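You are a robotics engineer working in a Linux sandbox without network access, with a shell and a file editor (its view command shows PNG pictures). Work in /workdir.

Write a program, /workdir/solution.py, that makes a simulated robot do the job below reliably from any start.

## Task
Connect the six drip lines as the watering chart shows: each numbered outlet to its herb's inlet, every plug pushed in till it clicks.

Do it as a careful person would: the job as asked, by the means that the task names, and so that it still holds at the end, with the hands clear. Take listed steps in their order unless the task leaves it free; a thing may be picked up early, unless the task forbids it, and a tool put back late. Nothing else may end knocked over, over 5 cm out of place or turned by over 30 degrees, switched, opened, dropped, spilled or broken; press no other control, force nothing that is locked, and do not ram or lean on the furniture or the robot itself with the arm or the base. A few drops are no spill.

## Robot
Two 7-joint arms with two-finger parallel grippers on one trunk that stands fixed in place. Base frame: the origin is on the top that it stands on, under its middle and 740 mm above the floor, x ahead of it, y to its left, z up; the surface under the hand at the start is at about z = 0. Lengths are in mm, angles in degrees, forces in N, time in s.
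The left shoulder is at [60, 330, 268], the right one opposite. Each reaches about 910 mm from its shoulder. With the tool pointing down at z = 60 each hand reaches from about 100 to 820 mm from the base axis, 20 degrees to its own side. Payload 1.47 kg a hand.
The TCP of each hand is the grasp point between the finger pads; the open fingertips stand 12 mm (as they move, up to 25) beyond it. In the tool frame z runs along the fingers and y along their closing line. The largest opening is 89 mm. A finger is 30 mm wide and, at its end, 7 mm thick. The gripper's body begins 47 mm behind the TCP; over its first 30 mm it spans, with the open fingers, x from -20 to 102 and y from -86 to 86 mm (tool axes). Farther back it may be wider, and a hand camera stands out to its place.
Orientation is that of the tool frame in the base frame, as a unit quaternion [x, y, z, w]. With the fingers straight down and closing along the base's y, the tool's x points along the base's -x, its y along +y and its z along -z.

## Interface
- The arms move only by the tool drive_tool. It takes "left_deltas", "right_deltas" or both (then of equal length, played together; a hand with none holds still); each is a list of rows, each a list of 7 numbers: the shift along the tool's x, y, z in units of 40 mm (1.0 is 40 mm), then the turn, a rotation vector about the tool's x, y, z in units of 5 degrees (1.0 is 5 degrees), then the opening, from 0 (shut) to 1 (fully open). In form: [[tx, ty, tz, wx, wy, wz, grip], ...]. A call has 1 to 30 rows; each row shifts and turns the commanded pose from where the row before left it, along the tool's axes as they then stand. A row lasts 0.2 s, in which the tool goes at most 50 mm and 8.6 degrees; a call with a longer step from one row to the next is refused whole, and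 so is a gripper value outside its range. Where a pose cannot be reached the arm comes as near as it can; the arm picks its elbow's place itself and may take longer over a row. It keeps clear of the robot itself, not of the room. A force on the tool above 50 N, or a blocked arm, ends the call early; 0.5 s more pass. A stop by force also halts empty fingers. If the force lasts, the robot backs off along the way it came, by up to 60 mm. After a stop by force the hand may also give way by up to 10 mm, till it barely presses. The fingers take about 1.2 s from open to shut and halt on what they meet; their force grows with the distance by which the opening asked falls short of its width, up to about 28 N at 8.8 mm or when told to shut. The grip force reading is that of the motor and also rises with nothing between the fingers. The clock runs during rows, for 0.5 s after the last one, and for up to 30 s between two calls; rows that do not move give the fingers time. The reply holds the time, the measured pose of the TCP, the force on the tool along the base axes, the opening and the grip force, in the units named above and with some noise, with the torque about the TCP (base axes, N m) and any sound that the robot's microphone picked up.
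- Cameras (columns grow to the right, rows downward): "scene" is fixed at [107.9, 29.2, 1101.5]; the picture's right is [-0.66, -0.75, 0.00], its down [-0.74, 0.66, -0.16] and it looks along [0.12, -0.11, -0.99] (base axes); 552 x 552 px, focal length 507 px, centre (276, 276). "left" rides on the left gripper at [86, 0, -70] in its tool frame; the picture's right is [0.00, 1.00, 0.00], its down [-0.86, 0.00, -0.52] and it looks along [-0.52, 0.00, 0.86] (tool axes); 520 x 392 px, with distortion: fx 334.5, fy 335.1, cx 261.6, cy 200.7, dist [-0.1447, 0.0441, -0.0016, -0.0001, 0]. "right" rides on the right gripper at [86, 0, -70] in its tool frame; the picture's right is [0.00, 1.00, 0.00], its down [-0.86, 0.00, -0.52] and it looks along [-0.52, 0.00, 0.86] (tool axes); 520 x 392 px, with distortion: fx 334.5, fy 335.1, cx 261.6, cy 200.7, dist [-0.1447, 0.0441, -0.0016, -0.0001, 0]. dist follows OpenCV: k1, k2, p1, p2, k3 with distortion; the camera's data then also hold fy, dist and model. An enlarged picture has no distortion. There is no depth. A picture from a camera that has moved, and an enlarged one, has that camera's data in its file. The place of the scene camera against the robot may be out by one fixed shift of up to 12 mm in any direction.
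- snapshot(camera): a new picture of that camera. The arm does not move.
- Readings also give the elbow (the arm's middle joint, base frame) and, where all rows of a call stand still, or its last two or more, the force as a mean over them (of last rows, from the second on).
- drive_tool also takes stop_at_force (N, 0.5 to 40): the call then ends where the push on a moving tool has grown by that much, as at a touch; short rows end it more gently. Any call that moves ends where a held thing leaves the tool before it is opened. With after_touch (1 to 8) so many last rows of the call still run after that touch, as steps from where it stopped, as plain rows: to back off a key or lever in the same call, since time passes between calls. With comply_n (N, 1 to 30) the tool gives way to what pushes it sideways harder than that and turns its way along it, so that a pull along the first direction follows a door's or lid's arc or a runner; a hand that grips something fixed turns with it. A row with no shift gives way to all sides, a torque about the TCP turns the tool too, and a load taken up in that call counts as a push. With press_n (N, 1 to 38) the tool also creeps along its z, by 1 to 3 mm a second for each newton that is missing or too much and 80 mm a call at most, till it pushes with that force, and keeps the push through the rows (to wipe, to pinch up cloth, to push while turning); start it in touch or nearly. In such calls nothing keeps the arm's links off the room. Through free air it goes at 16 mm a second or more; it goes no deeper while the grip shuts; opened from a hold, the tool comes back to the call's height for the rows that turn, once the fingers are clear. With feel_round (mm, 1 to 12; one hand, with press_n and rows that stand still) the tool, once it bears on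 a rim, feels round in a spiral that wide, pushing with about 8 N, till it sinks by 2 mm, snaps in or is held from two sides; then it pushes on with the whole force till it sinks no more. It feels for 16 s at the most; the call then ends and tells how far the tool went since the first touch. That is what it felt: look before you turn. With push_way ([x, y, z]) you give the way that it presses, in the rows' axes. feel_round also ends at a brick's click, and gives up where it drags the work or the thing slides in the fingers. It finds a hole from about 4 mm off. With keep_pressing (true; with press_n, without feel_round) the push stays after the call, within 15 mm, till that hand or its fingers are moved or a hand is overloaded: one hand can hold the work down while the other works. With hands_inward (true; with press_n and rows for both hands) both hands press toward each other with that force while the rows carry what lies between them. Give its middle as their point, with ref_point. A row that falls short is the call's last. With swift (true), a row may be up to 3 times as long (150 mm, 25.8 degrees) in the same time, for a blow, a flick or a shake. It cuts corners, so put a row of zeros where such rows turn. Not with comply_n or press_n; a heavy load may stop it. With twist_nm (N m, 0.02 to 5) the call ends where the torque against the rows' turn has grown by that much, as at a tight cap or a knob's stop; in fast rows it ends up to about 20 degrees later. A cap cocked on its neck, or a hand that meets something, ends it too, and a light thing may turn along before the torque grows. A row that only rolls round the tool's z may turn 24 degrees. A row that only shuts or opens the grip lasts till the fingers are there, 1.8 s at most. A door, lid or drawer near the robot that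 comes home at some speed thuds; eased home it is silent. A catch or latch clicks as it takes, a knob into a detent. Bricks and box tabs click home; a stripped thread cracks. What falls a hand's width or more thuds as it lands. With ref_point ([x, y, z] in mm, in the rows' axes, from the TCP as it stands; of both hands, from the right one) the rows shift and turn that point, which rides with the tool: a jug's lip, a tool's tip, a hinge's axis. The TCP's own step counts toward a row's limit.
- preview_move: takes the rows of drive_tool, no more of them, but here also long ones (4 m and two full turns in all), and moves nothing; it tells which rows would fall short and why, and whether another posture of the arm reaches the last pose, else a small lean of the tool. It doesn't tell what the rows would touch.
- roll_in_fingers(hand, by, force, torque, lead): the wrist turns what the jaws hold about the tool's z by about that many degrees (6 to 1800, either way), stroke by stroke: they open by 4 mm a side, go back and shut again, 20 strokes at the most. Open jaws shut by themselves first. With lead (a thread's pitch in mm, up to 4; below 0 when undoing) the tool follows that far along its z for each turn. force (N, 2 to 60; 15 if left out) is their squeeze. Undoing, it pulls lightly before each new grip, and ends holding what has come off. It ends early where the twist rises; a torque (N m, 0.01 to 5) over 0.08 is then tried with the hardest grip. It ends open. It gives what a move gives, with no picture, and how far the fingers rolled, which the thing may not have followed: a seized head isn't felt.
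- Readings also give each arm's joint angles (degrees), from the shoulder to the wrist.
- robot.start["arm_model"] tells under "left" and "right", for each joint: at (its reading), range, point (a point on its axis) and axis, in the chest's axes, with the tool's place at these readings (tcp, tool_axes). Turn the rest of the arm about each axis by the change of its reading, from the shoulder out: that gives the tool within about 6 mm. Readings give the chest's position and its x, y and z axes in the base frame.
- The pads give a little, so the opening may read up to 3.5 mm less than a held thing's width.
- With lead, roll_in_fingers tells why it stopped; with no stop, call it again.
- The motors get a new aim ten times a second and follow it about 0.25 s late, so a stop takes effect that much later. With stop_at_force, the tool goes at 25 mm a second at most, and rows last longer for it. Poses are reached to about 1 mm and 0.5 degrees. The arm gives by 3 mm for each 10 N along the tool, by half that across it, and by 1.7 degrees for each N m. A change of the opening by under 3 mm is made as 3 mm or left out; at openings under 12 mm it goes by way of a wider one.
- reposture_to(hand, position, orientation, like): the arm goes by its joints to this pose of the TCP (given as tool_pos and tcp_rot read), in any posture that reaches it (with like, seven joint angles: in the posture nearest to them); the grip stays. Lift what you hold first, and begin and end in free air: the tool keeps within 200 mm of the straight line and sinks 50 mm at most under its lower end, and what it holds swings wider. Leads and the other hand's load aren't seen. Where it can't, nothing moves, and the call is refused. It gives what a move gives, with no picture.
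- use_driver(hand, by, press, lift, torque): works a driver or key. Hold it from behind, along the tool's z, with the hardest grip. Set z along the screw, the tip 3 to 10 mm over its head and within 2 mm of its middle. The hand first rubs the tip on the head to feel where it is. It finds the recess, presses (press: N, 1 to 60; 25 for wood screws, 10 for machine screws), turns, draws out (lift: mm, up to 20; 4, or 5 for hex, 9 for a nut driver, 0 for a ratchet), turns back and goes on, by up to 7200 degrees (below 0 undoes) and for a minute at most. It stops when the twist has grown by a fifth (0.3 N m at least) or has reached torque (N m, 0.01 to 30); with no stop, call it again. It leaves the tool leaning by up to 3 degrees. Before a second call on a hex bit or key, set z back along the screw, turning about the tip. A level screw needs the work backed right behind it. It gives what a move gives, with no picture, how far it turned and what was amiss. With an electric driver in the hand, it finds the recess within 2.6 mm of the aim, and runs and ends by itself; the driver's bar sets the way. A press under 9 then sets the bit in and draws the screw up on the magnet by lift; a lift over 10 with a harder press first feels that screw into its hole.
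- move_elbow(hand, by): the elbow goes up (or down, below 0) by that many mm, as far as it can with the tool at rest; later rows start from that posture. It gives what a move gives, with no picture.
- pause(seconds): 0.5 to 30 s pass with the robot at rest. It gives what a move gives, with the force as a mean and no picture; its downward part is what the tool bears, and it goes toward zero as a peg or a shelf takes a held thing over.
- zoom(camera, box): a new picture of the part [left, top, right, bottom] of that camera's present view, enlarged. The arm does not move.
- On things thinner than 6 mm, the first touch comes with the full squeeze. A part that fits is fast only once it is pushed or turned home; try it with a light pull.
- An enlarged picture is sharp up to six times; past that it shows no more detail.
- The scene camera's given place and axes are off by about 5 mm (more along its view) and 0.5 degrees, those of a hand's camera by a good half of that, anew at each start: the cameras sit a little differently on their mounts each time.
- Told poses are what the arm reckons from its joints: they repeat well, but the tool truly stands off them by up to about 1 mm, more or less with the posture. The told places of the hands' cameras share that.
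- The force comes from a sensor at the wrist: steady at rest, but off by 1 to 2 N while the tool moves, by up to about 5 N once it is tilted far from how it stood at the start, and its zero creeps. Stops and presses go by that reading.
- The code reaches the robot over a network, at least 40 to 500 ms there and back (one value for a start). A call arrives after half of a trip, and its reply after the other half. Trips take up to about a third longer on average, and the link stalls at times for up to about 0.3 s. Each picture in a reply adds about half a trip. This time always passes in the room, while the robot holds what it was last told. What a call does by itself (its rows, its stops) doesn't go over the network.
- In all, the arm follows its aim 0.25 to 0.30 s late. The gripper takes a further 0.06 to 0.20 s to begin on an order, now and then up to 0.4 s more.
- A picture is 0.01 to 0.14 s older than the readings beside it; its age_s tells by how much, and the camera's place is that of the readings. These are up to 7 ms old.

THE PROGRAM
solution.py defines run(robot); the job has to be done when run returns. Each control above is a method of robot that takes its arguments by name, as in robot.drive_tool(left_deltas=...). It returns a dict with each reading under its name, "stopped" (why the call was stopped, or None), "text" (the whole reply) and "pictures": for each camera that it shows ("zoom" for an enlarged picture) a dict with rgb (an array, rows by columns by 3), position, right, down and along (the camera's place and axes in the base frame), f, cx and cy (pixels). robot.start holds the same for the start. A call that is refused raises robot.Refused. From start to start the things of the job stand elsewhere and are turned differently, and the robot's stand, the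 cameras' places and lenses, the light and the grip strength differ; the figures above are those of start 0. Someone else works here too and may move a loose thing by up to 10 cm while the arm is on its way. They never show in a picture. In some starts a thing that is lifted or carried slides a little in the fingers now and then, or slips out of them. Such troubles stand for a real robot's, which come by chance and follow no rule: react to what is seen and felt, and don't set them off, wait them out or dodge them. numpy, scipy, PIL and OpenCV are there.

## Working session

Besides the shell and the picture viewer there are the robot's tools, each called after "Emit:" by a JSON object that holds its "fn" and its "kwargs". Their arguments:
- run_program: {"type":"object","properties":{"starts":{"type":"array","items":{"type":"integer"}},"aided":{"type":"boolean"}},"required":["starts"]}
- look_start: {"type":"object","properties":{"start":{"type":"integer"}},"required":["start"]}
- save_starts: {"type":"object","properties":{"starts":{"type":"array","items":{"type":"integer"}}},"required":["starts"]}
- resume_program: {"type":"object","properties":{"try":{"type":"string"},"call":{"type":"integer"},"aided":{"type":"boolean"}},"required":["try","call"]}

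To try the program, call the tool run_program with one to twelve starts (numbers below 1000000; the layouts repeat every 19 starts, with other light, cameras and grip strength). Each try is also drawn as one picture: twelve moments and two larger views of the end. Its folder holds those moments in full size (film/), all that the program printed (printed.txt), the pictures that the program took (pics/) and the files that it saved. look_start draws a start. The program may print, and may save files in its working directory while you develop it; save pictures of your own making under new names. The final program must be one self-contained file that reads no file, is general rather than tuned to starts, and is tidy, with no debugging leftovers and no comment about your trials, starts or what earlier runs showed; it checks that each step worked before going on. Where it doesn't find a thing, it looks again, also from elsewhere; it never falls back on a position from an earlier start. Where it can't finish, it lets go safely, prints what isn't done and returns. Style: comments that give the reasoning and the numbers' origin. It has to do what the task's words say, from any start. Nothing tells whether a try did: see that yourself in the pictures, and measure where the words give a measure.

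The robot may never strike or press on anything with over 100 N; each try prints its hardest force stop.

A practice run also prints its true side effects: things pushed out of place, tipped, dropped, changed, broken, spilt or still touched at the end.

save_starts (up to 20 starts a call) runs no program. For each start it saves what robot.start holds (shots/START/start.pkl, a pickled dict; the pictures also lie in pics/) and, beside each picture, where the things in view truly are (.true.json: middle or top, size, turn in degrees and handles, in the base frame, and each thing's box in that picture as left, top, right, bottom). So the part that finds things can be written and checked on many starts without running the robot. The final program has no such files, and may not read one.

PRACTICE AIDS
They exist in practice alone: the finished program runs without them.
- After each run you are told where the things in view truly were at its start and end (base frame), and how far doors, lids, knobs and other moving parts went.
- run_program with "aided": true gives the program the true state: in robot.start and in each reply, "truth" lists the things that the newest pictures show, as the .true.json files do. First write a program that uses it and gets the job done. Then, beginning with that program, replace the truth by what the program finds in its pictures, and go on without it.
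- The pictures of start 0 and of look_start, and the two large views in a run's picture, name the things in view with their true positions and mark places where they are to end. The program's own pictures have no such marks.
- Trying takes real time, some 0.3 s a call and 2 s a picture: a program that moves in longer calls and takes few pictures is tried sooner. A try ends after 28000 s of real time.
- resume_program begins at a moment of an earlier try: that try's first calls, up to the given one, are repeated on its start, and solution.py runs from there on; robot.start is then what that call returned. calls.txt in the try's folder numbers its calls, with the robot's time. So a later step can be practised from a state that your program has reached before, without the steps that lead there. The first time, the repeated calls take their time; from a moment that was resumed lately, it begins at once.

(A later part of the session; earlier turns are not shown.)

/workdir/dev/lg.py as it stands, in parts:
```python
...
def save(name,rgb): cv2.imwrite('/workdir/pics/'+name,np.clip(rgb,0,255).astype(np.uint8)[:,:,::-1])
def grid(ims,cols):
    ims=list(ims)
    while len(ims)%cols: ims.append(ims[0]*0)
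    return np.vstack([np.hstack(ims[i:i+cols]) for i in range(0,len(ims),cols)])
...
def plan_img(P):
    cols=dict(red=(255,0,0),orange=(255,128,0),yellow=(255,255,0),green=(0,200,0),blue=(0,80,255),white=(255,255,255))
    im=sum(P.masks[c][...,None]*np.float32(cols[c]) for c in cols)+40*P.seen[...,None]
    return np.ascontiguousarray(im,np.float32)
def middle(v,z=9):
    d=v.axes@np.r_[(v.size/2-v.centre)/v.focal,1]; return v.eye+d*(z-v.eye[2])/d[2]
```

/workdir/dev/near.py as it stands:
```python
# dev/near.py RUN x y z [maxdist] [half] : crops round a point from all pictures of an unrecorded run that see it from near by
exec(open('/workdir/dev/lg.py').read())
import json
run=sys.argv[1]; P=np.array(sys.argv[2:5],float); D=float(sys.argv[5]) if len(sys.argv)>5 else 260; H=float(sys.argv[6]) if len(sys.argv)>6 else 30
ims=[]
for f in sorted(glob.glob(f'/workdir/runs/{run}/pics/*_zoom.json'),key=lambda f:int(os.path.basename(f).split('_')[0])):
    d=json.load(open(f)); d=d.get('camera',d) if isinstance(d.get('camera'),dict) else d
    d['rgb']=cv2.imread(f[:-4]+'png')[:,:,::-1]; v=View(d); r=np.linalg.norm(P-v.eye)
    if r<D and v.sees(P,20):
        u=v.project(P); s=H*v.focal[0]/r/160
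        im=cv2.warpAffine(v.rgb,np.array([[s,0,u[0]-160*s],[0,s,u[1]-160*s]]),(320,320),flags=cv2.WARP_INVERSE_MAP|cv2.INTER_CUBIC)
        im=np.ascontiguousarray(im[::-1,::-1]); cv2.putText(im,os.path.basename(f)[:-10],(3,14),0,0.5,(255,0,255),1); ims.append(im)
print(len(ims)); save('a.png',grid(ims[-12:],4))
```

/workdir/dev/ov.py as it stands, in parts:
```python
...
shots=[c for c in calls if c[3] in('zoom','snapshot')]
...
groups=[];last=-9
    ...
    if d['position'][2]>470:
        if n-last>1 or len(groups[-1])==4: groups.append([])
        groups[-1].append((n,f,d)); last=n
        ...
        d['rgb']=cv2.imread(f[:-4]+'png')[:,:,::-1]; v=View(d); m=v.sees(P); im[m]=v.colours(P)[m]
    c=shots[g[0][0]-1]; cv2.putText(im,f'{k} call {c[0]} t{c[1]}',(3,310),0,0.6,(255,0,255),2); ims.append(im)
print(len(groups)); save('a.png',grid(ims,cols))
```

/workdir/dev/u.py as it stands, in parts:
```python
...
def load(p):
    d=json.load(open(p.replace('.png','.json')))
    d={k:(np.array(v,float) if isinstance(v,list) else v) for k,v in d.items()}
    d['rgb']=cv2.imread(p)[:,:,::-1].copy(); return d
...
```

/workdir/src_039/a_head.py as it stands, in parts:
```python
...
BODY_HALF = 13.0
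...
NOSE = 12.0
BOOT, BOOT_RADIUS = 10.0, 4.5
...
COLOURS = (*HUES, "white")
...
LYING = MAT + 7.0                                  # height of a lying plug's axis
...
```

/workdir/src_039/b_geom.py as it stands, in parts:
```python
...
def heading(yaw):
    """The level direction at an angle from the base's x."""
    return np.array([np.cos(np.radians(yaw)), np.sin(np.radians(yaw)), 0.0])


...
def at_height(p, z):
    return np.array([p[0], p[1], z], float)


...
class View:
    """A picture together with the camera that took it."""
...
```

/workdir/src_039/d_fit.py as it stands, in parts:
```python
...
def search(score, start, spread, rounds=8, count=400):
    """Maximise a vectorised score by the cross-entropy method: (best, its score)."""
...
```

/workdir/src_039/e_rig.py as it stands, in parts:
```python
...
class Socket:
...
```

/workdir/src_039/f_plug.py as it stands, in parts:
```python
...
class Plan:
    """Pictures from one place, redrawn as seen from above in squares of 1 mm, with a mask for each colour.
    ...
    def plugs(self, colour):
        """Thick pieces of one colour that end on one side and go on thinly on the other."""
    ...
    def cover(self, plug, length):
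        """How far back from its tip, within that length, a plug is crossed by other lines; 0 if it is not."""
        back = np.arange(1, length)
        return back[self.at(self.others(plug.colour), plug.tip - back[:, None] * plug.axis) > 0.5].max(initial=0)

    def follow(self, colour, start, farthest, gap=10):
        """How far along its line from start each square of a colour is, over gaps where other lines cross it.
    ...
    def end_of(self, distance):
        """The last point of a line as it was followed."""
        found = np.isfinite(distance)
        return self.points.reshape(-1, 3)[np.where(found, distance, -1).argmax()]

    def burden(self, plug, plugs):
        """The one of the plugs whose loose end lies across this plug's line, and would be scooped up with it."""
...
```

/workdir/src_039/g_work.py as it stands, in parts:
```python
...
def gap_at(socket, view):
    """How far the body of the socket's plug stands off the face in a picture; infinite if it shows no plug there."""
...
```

View /workdir/pics/a.png

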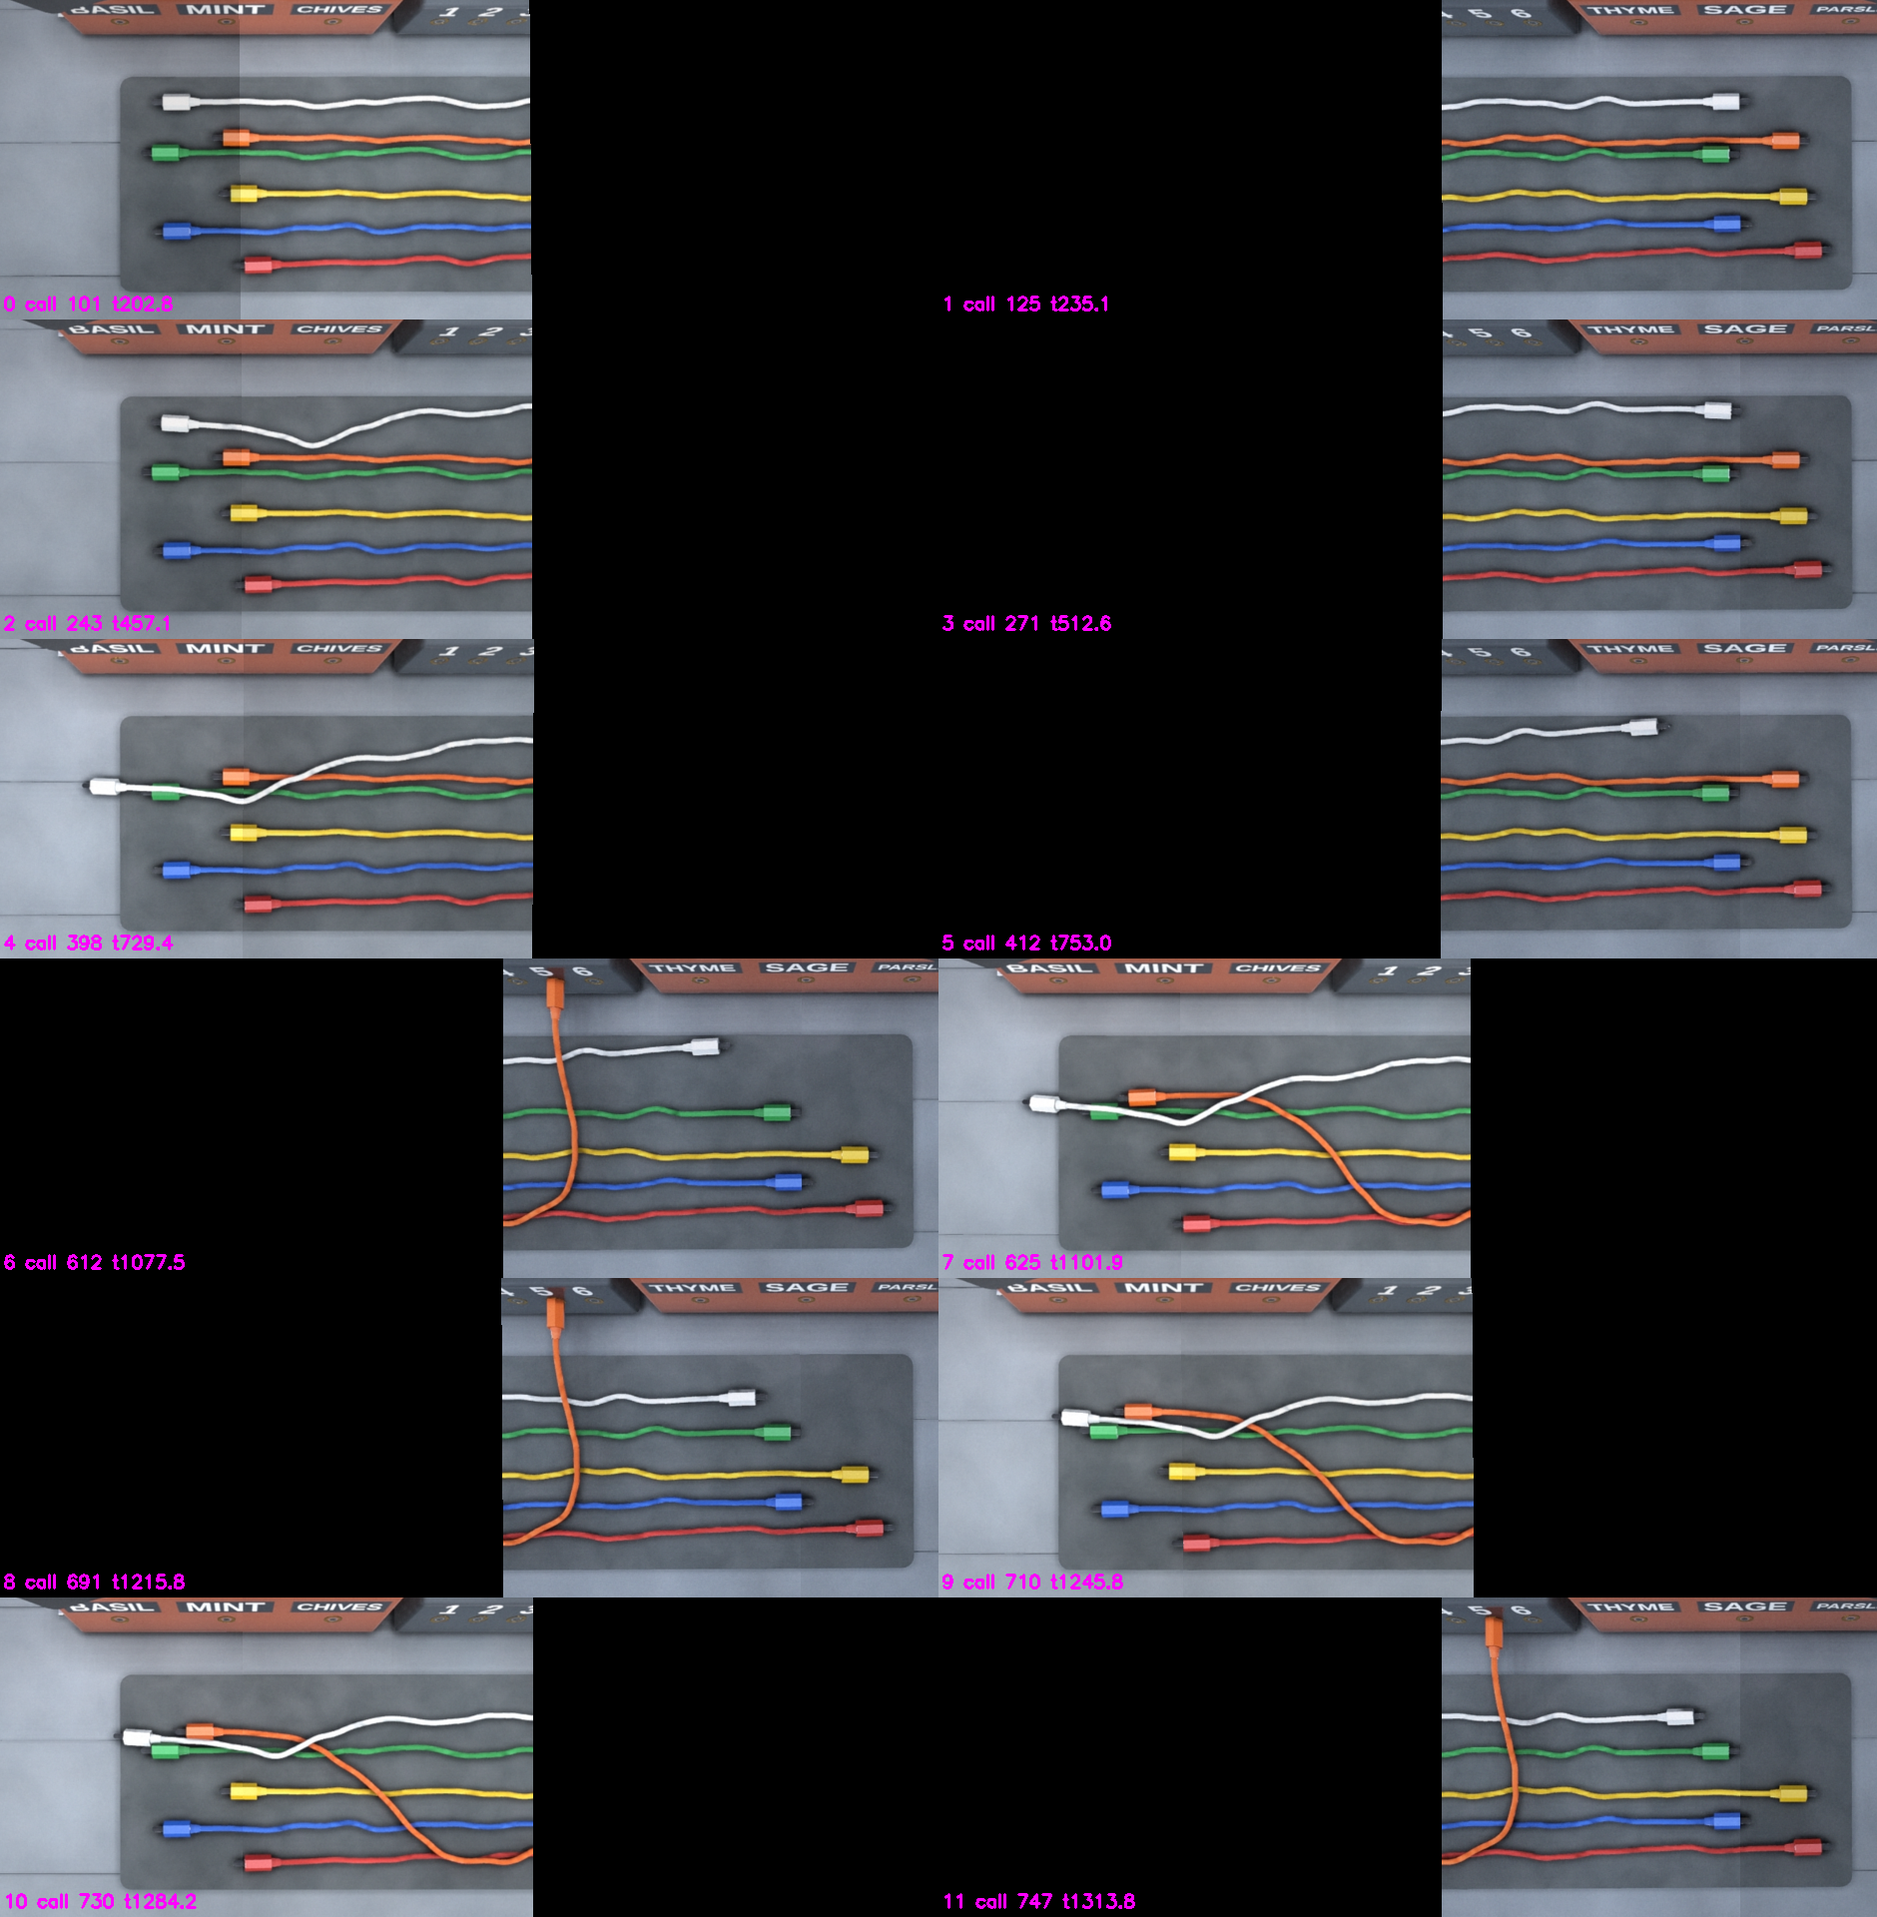

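```bash
cd /workdir; python3 - <<'E'
p='/workdir/dev/ov.py'; s=open(p).read()
s=s.replace("if n-last>1 or len(groups[-1])==4","if n-last>5 or len(groups[-1])==4")
s=s.replace("c=shots[g[0][0]-1]; cv2.putText(im,f'{k} call {c[0]} t{c[1]}',(3,310),0,0.6,(255,0,255),2); ims.append(im)","cv2.putText(im,f'{k} call {g[0][0]}',(3,310),0,0.7,(255,0,255),2); ims.append(cv2.resize(im,None,fx=.7,fy=.7,interpolation=cv2.INTER_AREA))")
open(p,'w').write(s)
E
python3 dev/ov.py 040_start141 2 5 23 420 -480
```

```text
72
```

View /workdir/pics/a.png

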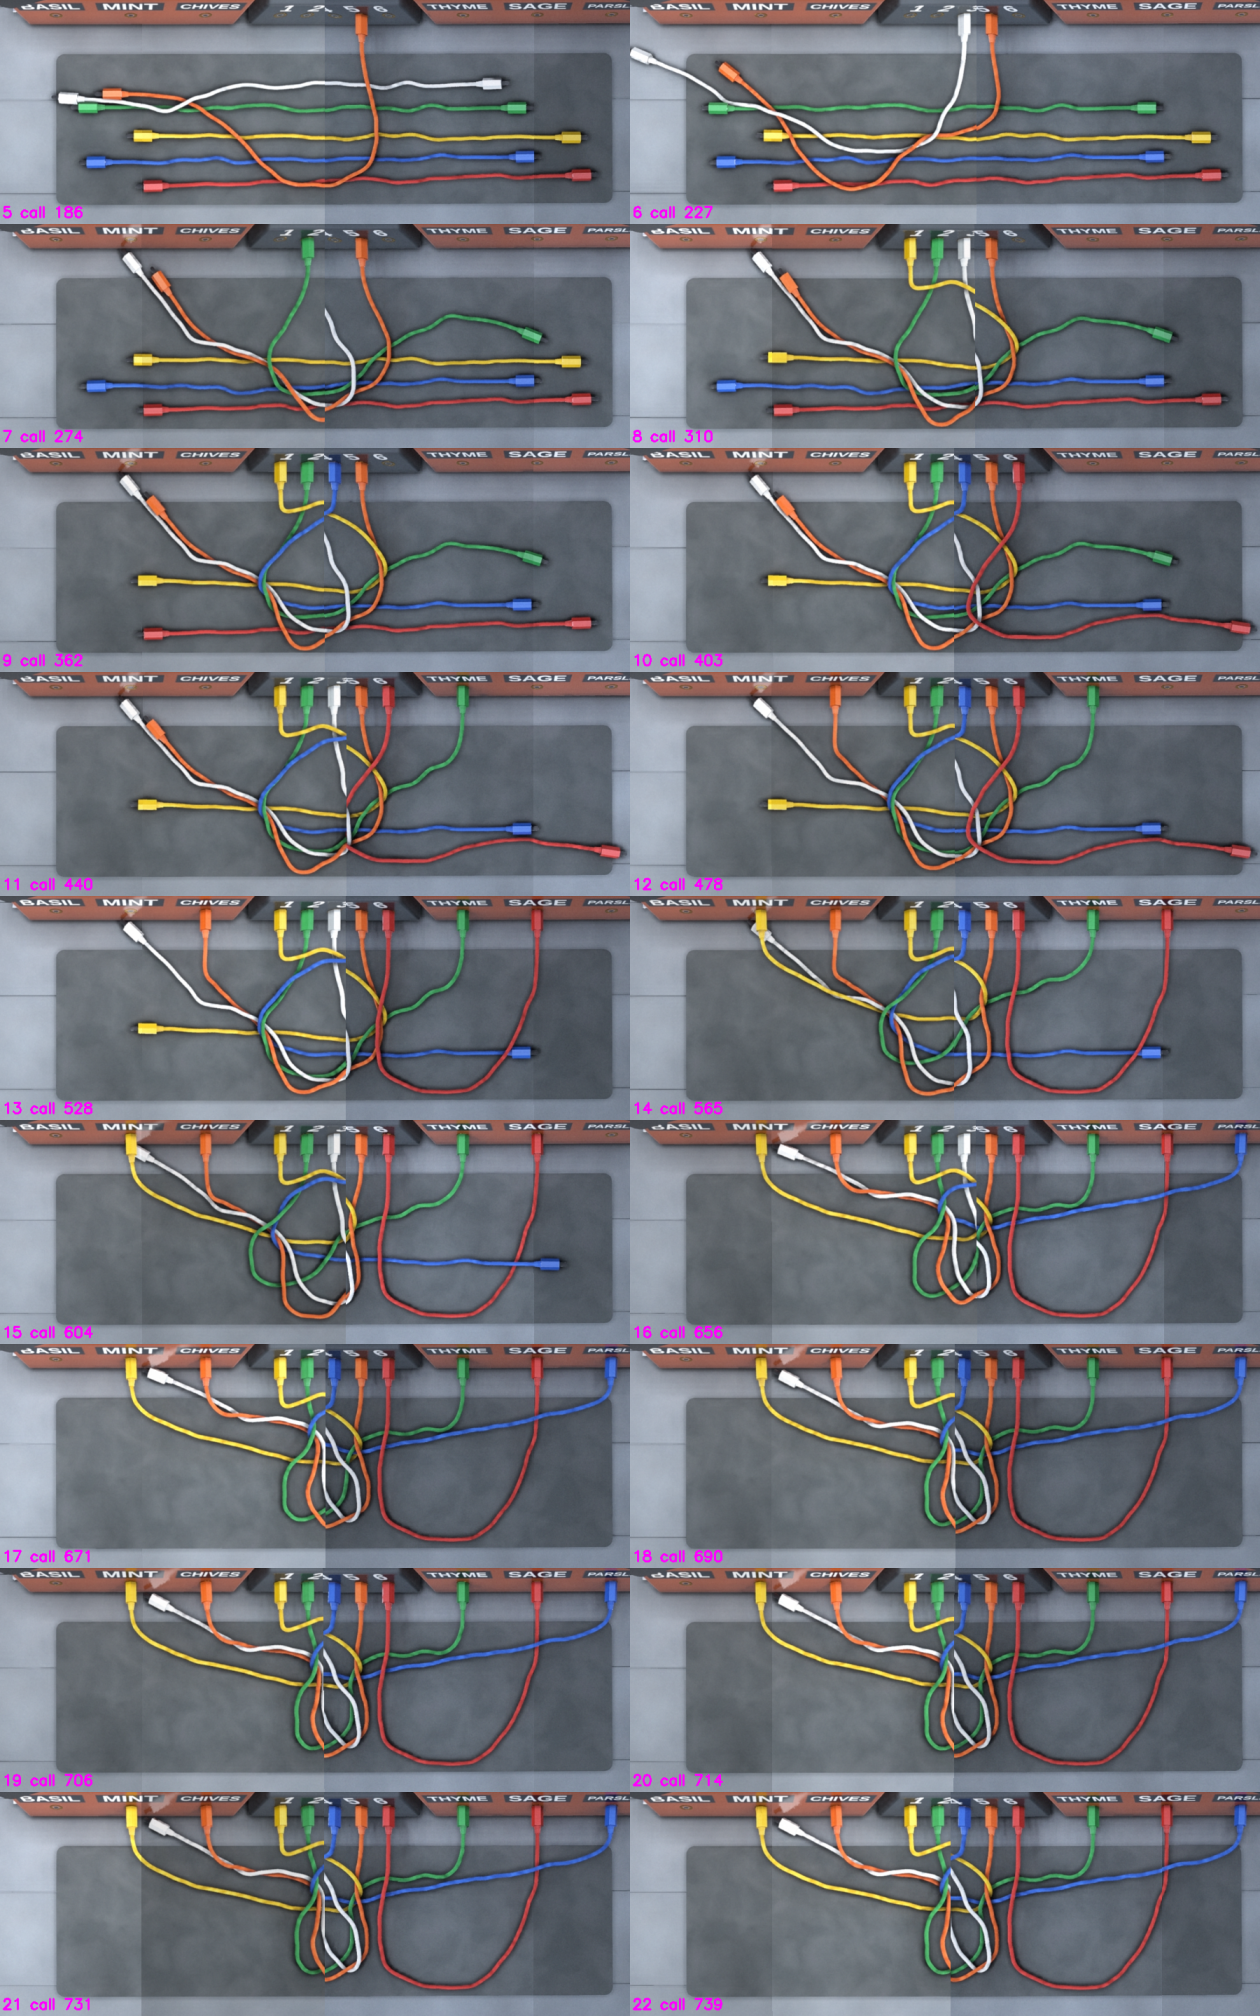

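```bash
cd /workdir; cat dev/replay.py; cat > dev/unrec.py <<'E'
exec(open('/workdir/dev/lg.py').read())
import json
def shots(run):
    out={}
    for f in glob.glob(f'/workdir/runs/{run}/pics/*_zoom.json'):
        d=json.load(open(f)); d=d.get('camera',d) if isinstance(d.get('camera'),dict) else d
        d['file']=f[:-4]+'png'; out[int(os.path.basename(f).split('_')[0])]=d
    return dict(sorted(out.items()))
def vw(d): return View(dict(d,rgb=cv2.imread(d['file'])[:,:,::-1]))
def plan_at(run,call,side,middle):
    S=shots(run); ks=[k for k,d in S.items() if k>=call and d['position'][2]>470 and side*(d['position'][1]-middle[1])>0][:2]
    c=at_height(middle+[-160,side*280,0],LYING)
    return Plan([vw(S[k]) for k in ks],c-[190,310,0],c+[190,310,0],LYING,middle[0])
E
cat > /tmp/t.py <<'E'
exec(open('/workdir/dev/unrec.py').read())
P=plan_at('040_start141',227,1,np.array([440,-60,43.]))
pl=[p for c in COLOURS for p in P.plugs(c)]
for p in pl:
    b=P.burden(p,pl); bare=P.follow(p.colour,p.centre,210,gap=2)
    print(p.colour,p.centre,round(p.yaw),round(p.clarity,2),b and b.colour,P.end_of(bare),P.cover(p,NOSE+2*BODY_HALF+BOOT))
im=np.hstack([P.rgb,plan_img(P)]); save('a.png',cv2.resize(np.transpose(im,(1,0,2))[::-1,::-1],None,fx=1.3,fy=1.3))
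E
python3 /tmp/t.py
```

```text
# offline: rebuild the job's state at each STEP of a run. usage: for job,line,i in replay(run): ...
exec(open('/workdir/dev/lg.py').read())
import re, builtins
PLANS=[]
def nums(s): return np.array([float(v) for v in s.split()])
class Fake:
    Refused=Exception
    def __init__(s,L): s.L=L; s.start=L[0][2]; s.log=[0]
    def snapshot(s,camera):
        p=dict(s.L[0][2]['pictures'][camera]); p['rgb']=cv2.imdecode(p['rgb'],1); return {'pictures':{camera:p}}
def replay(run):
    L=getlog(run); T=open(glob.glob(f'/workdir/runs/{run}')[0]+'/printed.txt').read().split('\n')
    job=Job(Fake(L)); mounts=[]; S={}; P={}
    for l in T:
        if m:=re.match(r'\[\d+\] mount \[(.*)\]',l): mounts.append(nums(m[1]))
        if m:=re.match(r'\[\d+\] (\w+let \d from the left) \[(.*)\] (\S+) (.*)',l):
            S[m[1]]=Socket(nums(m[2]),heading(float(m[3])),m[1],m[1][0]=='o'); P[m[1]]=m[4]
    for k in S: S[k].partner=S[P[k]]
    job.sockets=list(S.values()); job.middle=np.mean([s.centre for s in job.sockets if s.is_outlet],0)
    for n,l in enumerate(T):
        if m:=re.match(r'\[(\d+)\] loose (-?1)',l):
            i,side=int(m[1]),int(m[2]); name='left' if side>0 else 'right'
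            R=Rotation.from_quat(state_before(L,i)[name+'_tcp_rot']).as_matrix()
            views=[View(pic(L[j]),R@mounts[-1 if side>0 else -2]) for j in (i-1,i)]
            c=at_height(job.middle+[-160,side*280,0],LYING)
            plan=job.plans[side]=Plan(views,c-[190,310,0],c+[190,310,0],LYING,job.middle[0])
            job.loose[side]=[p for col in COLOURS for p in plan.plugs(col) if job.is_loose(p,plan)]
            yield 'look',job,i,side,l
        if m:=re.match(r'\[\d+\] seated\? (.* left) (\w+)',l): S[m[1]].colour=m[2]
        if m:=re.match(r'\[(\d+)\] STEP',l): yield 'step',job,int(m[1]),T[n:],l
def short(p): return '%s(%d,%d|%d %.2f)'%(p.colour[0],p.centre[0],p.centre[1],p.yaw,p.clarity)
red [206. 202.   9.] 88 0.98 None [206. 134.   9.] 0.0
orange [368. 280.   9.] 56 0.98 None [312. 212.   9.] 0.0
yellow [277. 217.   9.] 88 0.91 orange [273. 194.   9.] 0.0
green [316. 295.   9.] 88 0.99 None [314. 239.   9.] 0.0
blue [239. 283.   9.] 88 0.99 orange [238. 173.   9.] 0.0
white [431. -57.   9.] 0 0.95 None [261.   8.   9.] 0.0
white [392. 406.   9.] 64 0.91 None [315. 228.   9.] 0.0
white [107. 357.   9.] 120 0.7 None [ 90. 276.   9.] 0.0
white [113. 315.   9.] 48 0.54 None [103. 374.   9.] 0.0
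white [ 96. 287.   9.] -120 0.51 None [103. 374.   9.] 0.0
```

View /workdir/pics/a.png

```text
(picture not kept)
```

```bash
cd /workdir; python3 dev/near.py 040_start142 430 -499 42 300 28; cat dev/gaptest.py; grep -h "seated" runs/039*/printed.txt | awk '{print $(NF-3), $(NF-2), $NF}' | python3 -c "
import sys,numpy as np
a=np.loadtxt(sys.stdin); g=np.where(a[:,2]>1.5,a[:,1],a[:,0]); print(len(g),np.percentile(g,[5,25,50,75,90,95,99])); print((a[:,2]>1.5).mean(), np.percentile(a[a[:,2]>1.5,1],[5,25,50,75,90,95,99]),np.percentile(a[:,0],[5,25,50,75,90,95,99]))"
```

```text
3
exec(open('/workdir/dev/replay.py').read())
import io,contextlib,time
D=pickle.load(open('/tmp/seats.pkl','rb')); G=[]
for d in D[::2]:
    p=dict(d['pic']); p['rgb']=cv2.imdecode(p['rgb'],1)
    with contextlib.redirect_stdout(io.StringIO()): G.append(gap_at(Socket(d['centre'],d['axis'],colour=d['colour']),View(p,d['shift'])))
print(np.sort(G)[-12:],np.sort(G)[:5])
d=[d for d in D if d['run']=='030_start103']
L=getlog('030_start103'); T=open('/workdir/runs/030_start103/printed.txt').read()
mr=nums(re.findall(r'mount \[(.*)\]',T)[0]); c=nums(re.search(r'outlet 6 from the left \[(.*)\]',T)[1])+[-2.7,-.1,1.7]
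for m in re.finditer(r'\[(\d+)\] close \[ *42',T):
    i=int(m[1]); h=L[i][1]['camera']; R=Rotation.from_quat(state_before(L,i)[h+'_tcp_rot']).as_matrix()
    print(i,h,gap_at(Socket(c,heading(0),colour='blue'),View(pic(L[i]),R@nums(re.findall(r'mount \[(.*)\]',T)[h=='left']))))
293 [-2.3  -0.7   0.2   0.5   0.6   0.8   4.28]
0.6621160409556314 [0.    0.1   0.4   0.5   0.7   0.8   5.312] [-2.5   -1.6   -1.    -0.5   -0.3    0.1    2.416]
```

View /workdir/pics/a.png

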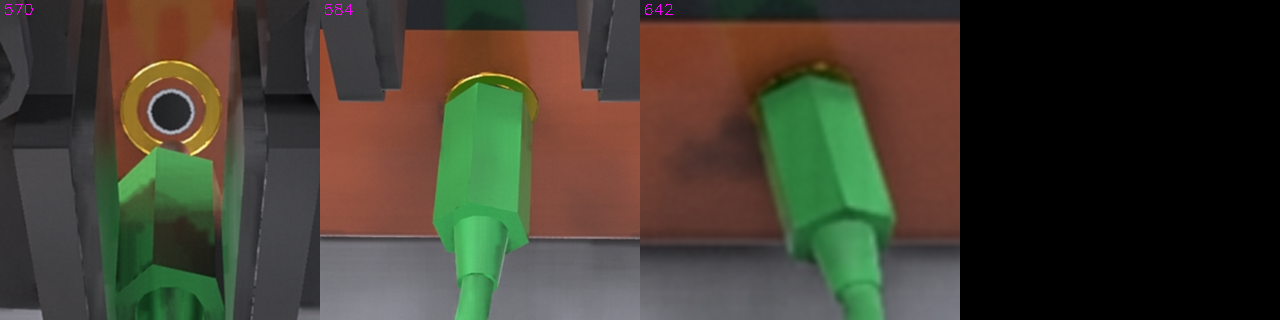

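```bash
cd /workdir; cat > /tmp/t.py <<'E'
exec(open('/workdir/dev/unrec.py').read())
import re
rows=[];G=[]
for f in sorted(glob.glob('/workdir/runs/039*/printed.txt')):
    seq=[];k=None
    for l in open(f):
        if 'entered' in l or 'felt' in l: seq=[];k=None
        if 'heard snap' in l: k=len(seq)
        if m:=re.search(r'push (\S+) \[ *(\S+)',l): seq.append((float(m[1]),-float(m[2])))
        if m:=re.search(r'seated.*gap (\S+) (\S+) edge (\S+)',l):
            g=float(m[2]) if float(m[3])>1.5 else float(m[1]); G.append(g)
            if seq and k is not None: rows.append((seq[-1][0]-seq[-2][0],g,f[23:26],seq[max(k-1,0):]))
            seq=[]
print(np.sort(G)[-22:])
print(np.percentile([r[0] for r in rows],[10,50,75,90]),np.percentile([r[3][-1][1] for r in rows],[10,50,75,90]))
for r in sorted(rows)[-14:]: print('%.1f'%r[0],*r[1:])
S=shots('040_start142')
for k in (584,642): print(gap_at(Socket(np.array([440,-499.5,42.5]),heading(0),colour='green'),vw(S[k])))
E
python3 /tmp/t.py
```

```text
[0.7 0.7 0.7 0.7 0.8 0.8 0.8 0.8 0.8 0.8 0.8 0.9 0.9 0.9 1.  1.  1.5 2.6 4.2 5.2 6.8 8.5]
[0.  0.1 0.2 0.6] [18.6 20.7 21.6 23. ]
0.8 0.4 120 [(9.6, 20.3), (12.4, 18.3), (13.2, 21.1)]
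0.8 0.3 129 [(10.0, 21.0), (13.6, 15.3), (14.4, 21.1)]
0.9 0.4 137 [(9.9, 19.1), (13.3, 16.0), (14.2, 18.8)]
0.9 2.6 129 [(11.9, 19.2), (13.1, 20.1), (14.0, 22.7)]
1.0 0.5 134 [(9.8, 20.3), (12.6, 18.1), (13.6, 21.0)]
1.1 -2.0 120 [(8.8, 18.6), (12.0, 16.8), (13.1, 19.3)]
1.2 -2.4 131 [(7.5, 16.7), (10.7, 14.8), (11.9, 18.3)]
1.3 0.2 136 [(9.6, 18.4), (12.6, 16.3), (13.9, 19.3)]
1.3 0.5 132 [(9.5, 20.0), (12.7, 18.0), (14.0, 20.1)]
1.4 -2.3 130 [(9.8, 16.6), (12.7, 16.3), (14.1, 18.4)]
1.6 0.4 131 [(13.5, 15.0), (15.1, 19.8)]
1.8 0.5 136 [(13.7, 13.6), (15.5, 13.8)]
2.1 0.0 131 [(13.6, 11.9), (15.7, 13.0)]
3.6 0.5 132 [(12.5, 19.6), (16.1, 17.7)]
seated?  green [-1.8 -0.6  2.1] clarity 2.71 gap -0.3 2.3 edge 2.4
2.3000000000000003
seated?  green [-2.  -0.6  2.7] clarity 2.65 gap -0.6 2.0 edge 0.7
-0.5717573016306687
```

```bash
cd /workdir; cat > /tmp/t.py <<'E'
exec(open('/workdir/dev/unrec.py').read())
S=shots('040_start141'); ims=[]
for k,d in S.items():
    if k<125 and d['position'][2]<300:
        im=cv2.resize(vw(d).rgb,(340,256),interpolation=cv2.INTER_AREA); cv2.putText(im,f"{k} {np.round(d['position'])}",(3,14),0,0.5,(255,0,255),1); ims.append(im)
save('a.png',grid(ims,4))
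E
python3 /tmp/t.py; awk -F'[][]' '$2>=105 && $2<=148' runs/039_start129/printed.txt | cut -c1-170;  awk -F'[][]' '$2>=598 && $2<=626' runs/039_start133/printed.txt | cut -c1-170
```

```text
[106] loose 1 r(205,328|88 0.99 0) o(334,299|96 0.98 0) y(270,291|96 0.98 0) g(298,353|88 0.99 0) b(238,380|88 0.99 0)
[106]    burden green on red -1
[106]    burden white on orange -1
[106]    burden green on yellow -1
[106]    burden green on blue -1
[106] STEP t=217 connect white [ 320. -301.    9.] ('inlet 4 from the left', 'right', False) 0 7.0
[109] close [ 320.1 -299.9   12.7] yaw -136.4 pitch -2.1 roll 14.7 clarity 3.82 true [ 0.6  0.6 -2.6] tilt 88
[112] pick [ 319.8 -300.4   10.9] yaw -136.6 pitch -1.8 roll 15.4 clarity 4.06 lean 0 [  6.  -15.7   4.8 163.2  -4.1  38.2 -29.8] true [ 1.   1.1 -0.8] tilt 88
[114]    down [ 1.3  0.4 -2.6] [0.2 0.2 0.1] True
[116] shut 15.2 [-0.2  0.8  5. ] 28.6 None
[120] ring [-1.2  0.5  1.5] clarity 2.16 [  36.3   -2.4   -7.   154.5   -9.9   21.8 -141.4]
[120] in hand [-4.5 -0.1  1. ] tip [-4.5  0.1  1.7] yaw 0.6 pitch 1.4 roll -1.9 clarity 2.08 opening 15.2 true [ 2.6 -0.2 -2. ] tilt 90
[122] ring [-0.1  0.1 -0.1] clarity 2.16 [  36.3   -1.6   -6.9  153.5  -10.2   22.4 -141.1]
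[122] in hand [-1.8  0.3  1. ] tip [-1.8  0.7  0. ] yaw 1.0 pitch -2.3 roll -3.1 clarity 2.30 opening 15.2 true [ 4.2 -0.6 -3.4] tilt 90
[124] entered 1.2 [1.2 0.6 0.2] [ 2.6 -1.2 -0.7] True
[124]    push 1.2 [ 2.7 -0.2 -0.8] [ 0.   0.2 -0.3] [1.2 0.6 0.2]
[125]    push 1.2 [-4.2  1.5  1.1] [ 0.2 -0.4 -0.1] [1.2 0.6 0.3]
[126]    push 1.9 [-7.4  1.5  2.5] [-0.2  0.2  0.3] [ 1.9  0.4 -0.8]
[127]    push 2.3 [-9.   1.   1.2] [0.3 0.4 0.1] [ 2.3  0.5 -1.2]
[128]    push 3.8 [-12.1   1.    2. ] [ 0.1  0.5 -0.2] [ 3.8  0.9 -1.9]
[130] corrected -1.0
[131] felt 4.1 [ 4.1  0.6 -1.2] [-1.8 -0.9 -0.3] stopped in row 2 (right hand): it sank and bears again, or is held from two sides; the commanded pose is now the measured
[131]    push 4.1 [-1.7  0.1 -0.4] [ 0.3  3.7 -0.2] [ 4.1  0.6 -1.2]
[132]    push 4.1 [-5.9  0.9  0.4] [ 0.1  0.8 -0.3] [ 4.1  0.5 -0.5]
[133]    push 4.1 [-12.8  -0.1   4.1] [0.  0.5 0.1] [ 4.1  0.5 -0.5]
[134]    push 4.1 [-16.7  -0.3   4.3] [ 0.2 -0.1 -0.2] [ 4.1  0.5 -0.3]
[135]    push 4.1 [-20.6  -0.3   4.3] [ 0.2 -0.  -0.2] [ 4.1  0.5 -0.2]
[136]    push 4.2 [-25.8   1.8   4.2] [-0.   0.2 -0.3] [ 4.2  0.7 -0.4]
[137]    push 4.3 [-29.1   1.9   4.5] [0.4 0.6 0. ] [ 4.3  0.5 -0.6]
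[140] clicked False depth 4.4 [4.4 0.5 0. ] [-2.6 -0.3 -4.7]
[143] ring [ 1.2 -0.2 -0.9] clarity 1.90 [  35.4   -1.7   -6.6  155.1  -15.4   18.6 -135.6]
[143] in hand [-2.5  0.1  1.3] tip [-2.4 -0.  -0.2] yaw -0.2 pitch -3.4 roll 29.3 clarity 2.81 opening 13.6 true [ 6.9 -0.7 -4.2] tilt 91
[146] laid [-0.5  0.9 -0.2] 14.1
[148] Trying again: the white plug sits badly in the fingers.
[600] ring [-4.3  0.5  2.2] clarity 2.11 [  10.1   -8.8    7.6  160.6   -2.5   21.1 -159.9]
[600] in hand [1.9 0.3 0.2] tip [ 1.9 -0.2 -0.3] yaw -1.2 pitch -1.1 roll 2.3 clarity 2.43 opening 16.0 true [-2.  -0.8  0.7] tilt 90
[602] entered 4.8 [ 4.8 -0.   0.2] [ 0.2 -1.6 -1. ] False
[602]    push 4.8 [-0.2 -0.2 -0.2] [-0.   0.2 -0.1] [ 4.8 -0.   0.2]
[603]    push 6.2 [-2.4  0.5 -0.1] [-0.3 -0.4 -0.2] [ 6.2 -0.1  0.2]
[604]    push 6.2 [-8.  -0.3  1.9] [0.1 0.5 0.4] [ 6.2 -0.4 -0.5]
[605]    push 6.2 [-12.5  -0.6   3.1] [-0.1  0.4  0.2] [ 6.2 -0.4 -0.7]
[606]    push 6.6 [-17.5  -1.    3.9] [-0.   0.3  0.1] [ 6.6 -0.1 -1.6]
[607]    push 6.6 [-20.5  -1.9   3. ] [-0.   0.3  0.1] [ 6.6 -0.1 -1.9]
[608]    push 7.5 [-21.5  -1.1  -0.1] [-0.3  0.3 -0.1] [ 7.5 -0.2 -3.5]
[609]    push 8.3 [-23.5  -0.8   0.1] [-0.2  0.4 -0.2] [ 8.3  0.1 -4.8]
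[610]    push 9.0 [-25.   -1.4  -2. ] [-0.   0.2  0.4] [ 9.   0.  -5.9]
[611]    push 10.5 [-26.1  -1.5  -3.7] [ 0.1  0.3 -0.2] [10.5 -0.  -7.5]
[613] clicked False depth 10.1 [10.1 -0.7 -0.4] [-5.3  0.7 -0.7]
[616] lodged? [-3.4  0.3 -3.3]
[619] ring [ 1.3  0.1 -1. ] clarity 1.75 [  10.7  -10.5    7.6  162.3   -4.2   20.4 -156.6]
[619] in hand [-4.  -0.5  0.6] tip [-4.8 -0.   6.8] yaw 1.2 pitch 14.3 roll -4.4 clarity 2.36 opening 16.0 true [-1.3 -0.5  1. ] tilt 103
[621] ring [ 0.3 -0.1 -0.2] clarity 2.18 [  11.9   -6.7    5.5  158.2   -1.1   24.6 -161.7]
[621] in hand [-0.4 -0.2  0.2] tip [-0.4 -0.2  0.2] yaw 0.2 pitch -0.1 roll -5.6 clarity 2.22 opening 16.0 true [-1.2 -0.4  0.3] tilt 99
[624] laid [0.5 0.2 1.7] 16.0
[626] Trying again: the yellow plug sits badly in the fingers.
```

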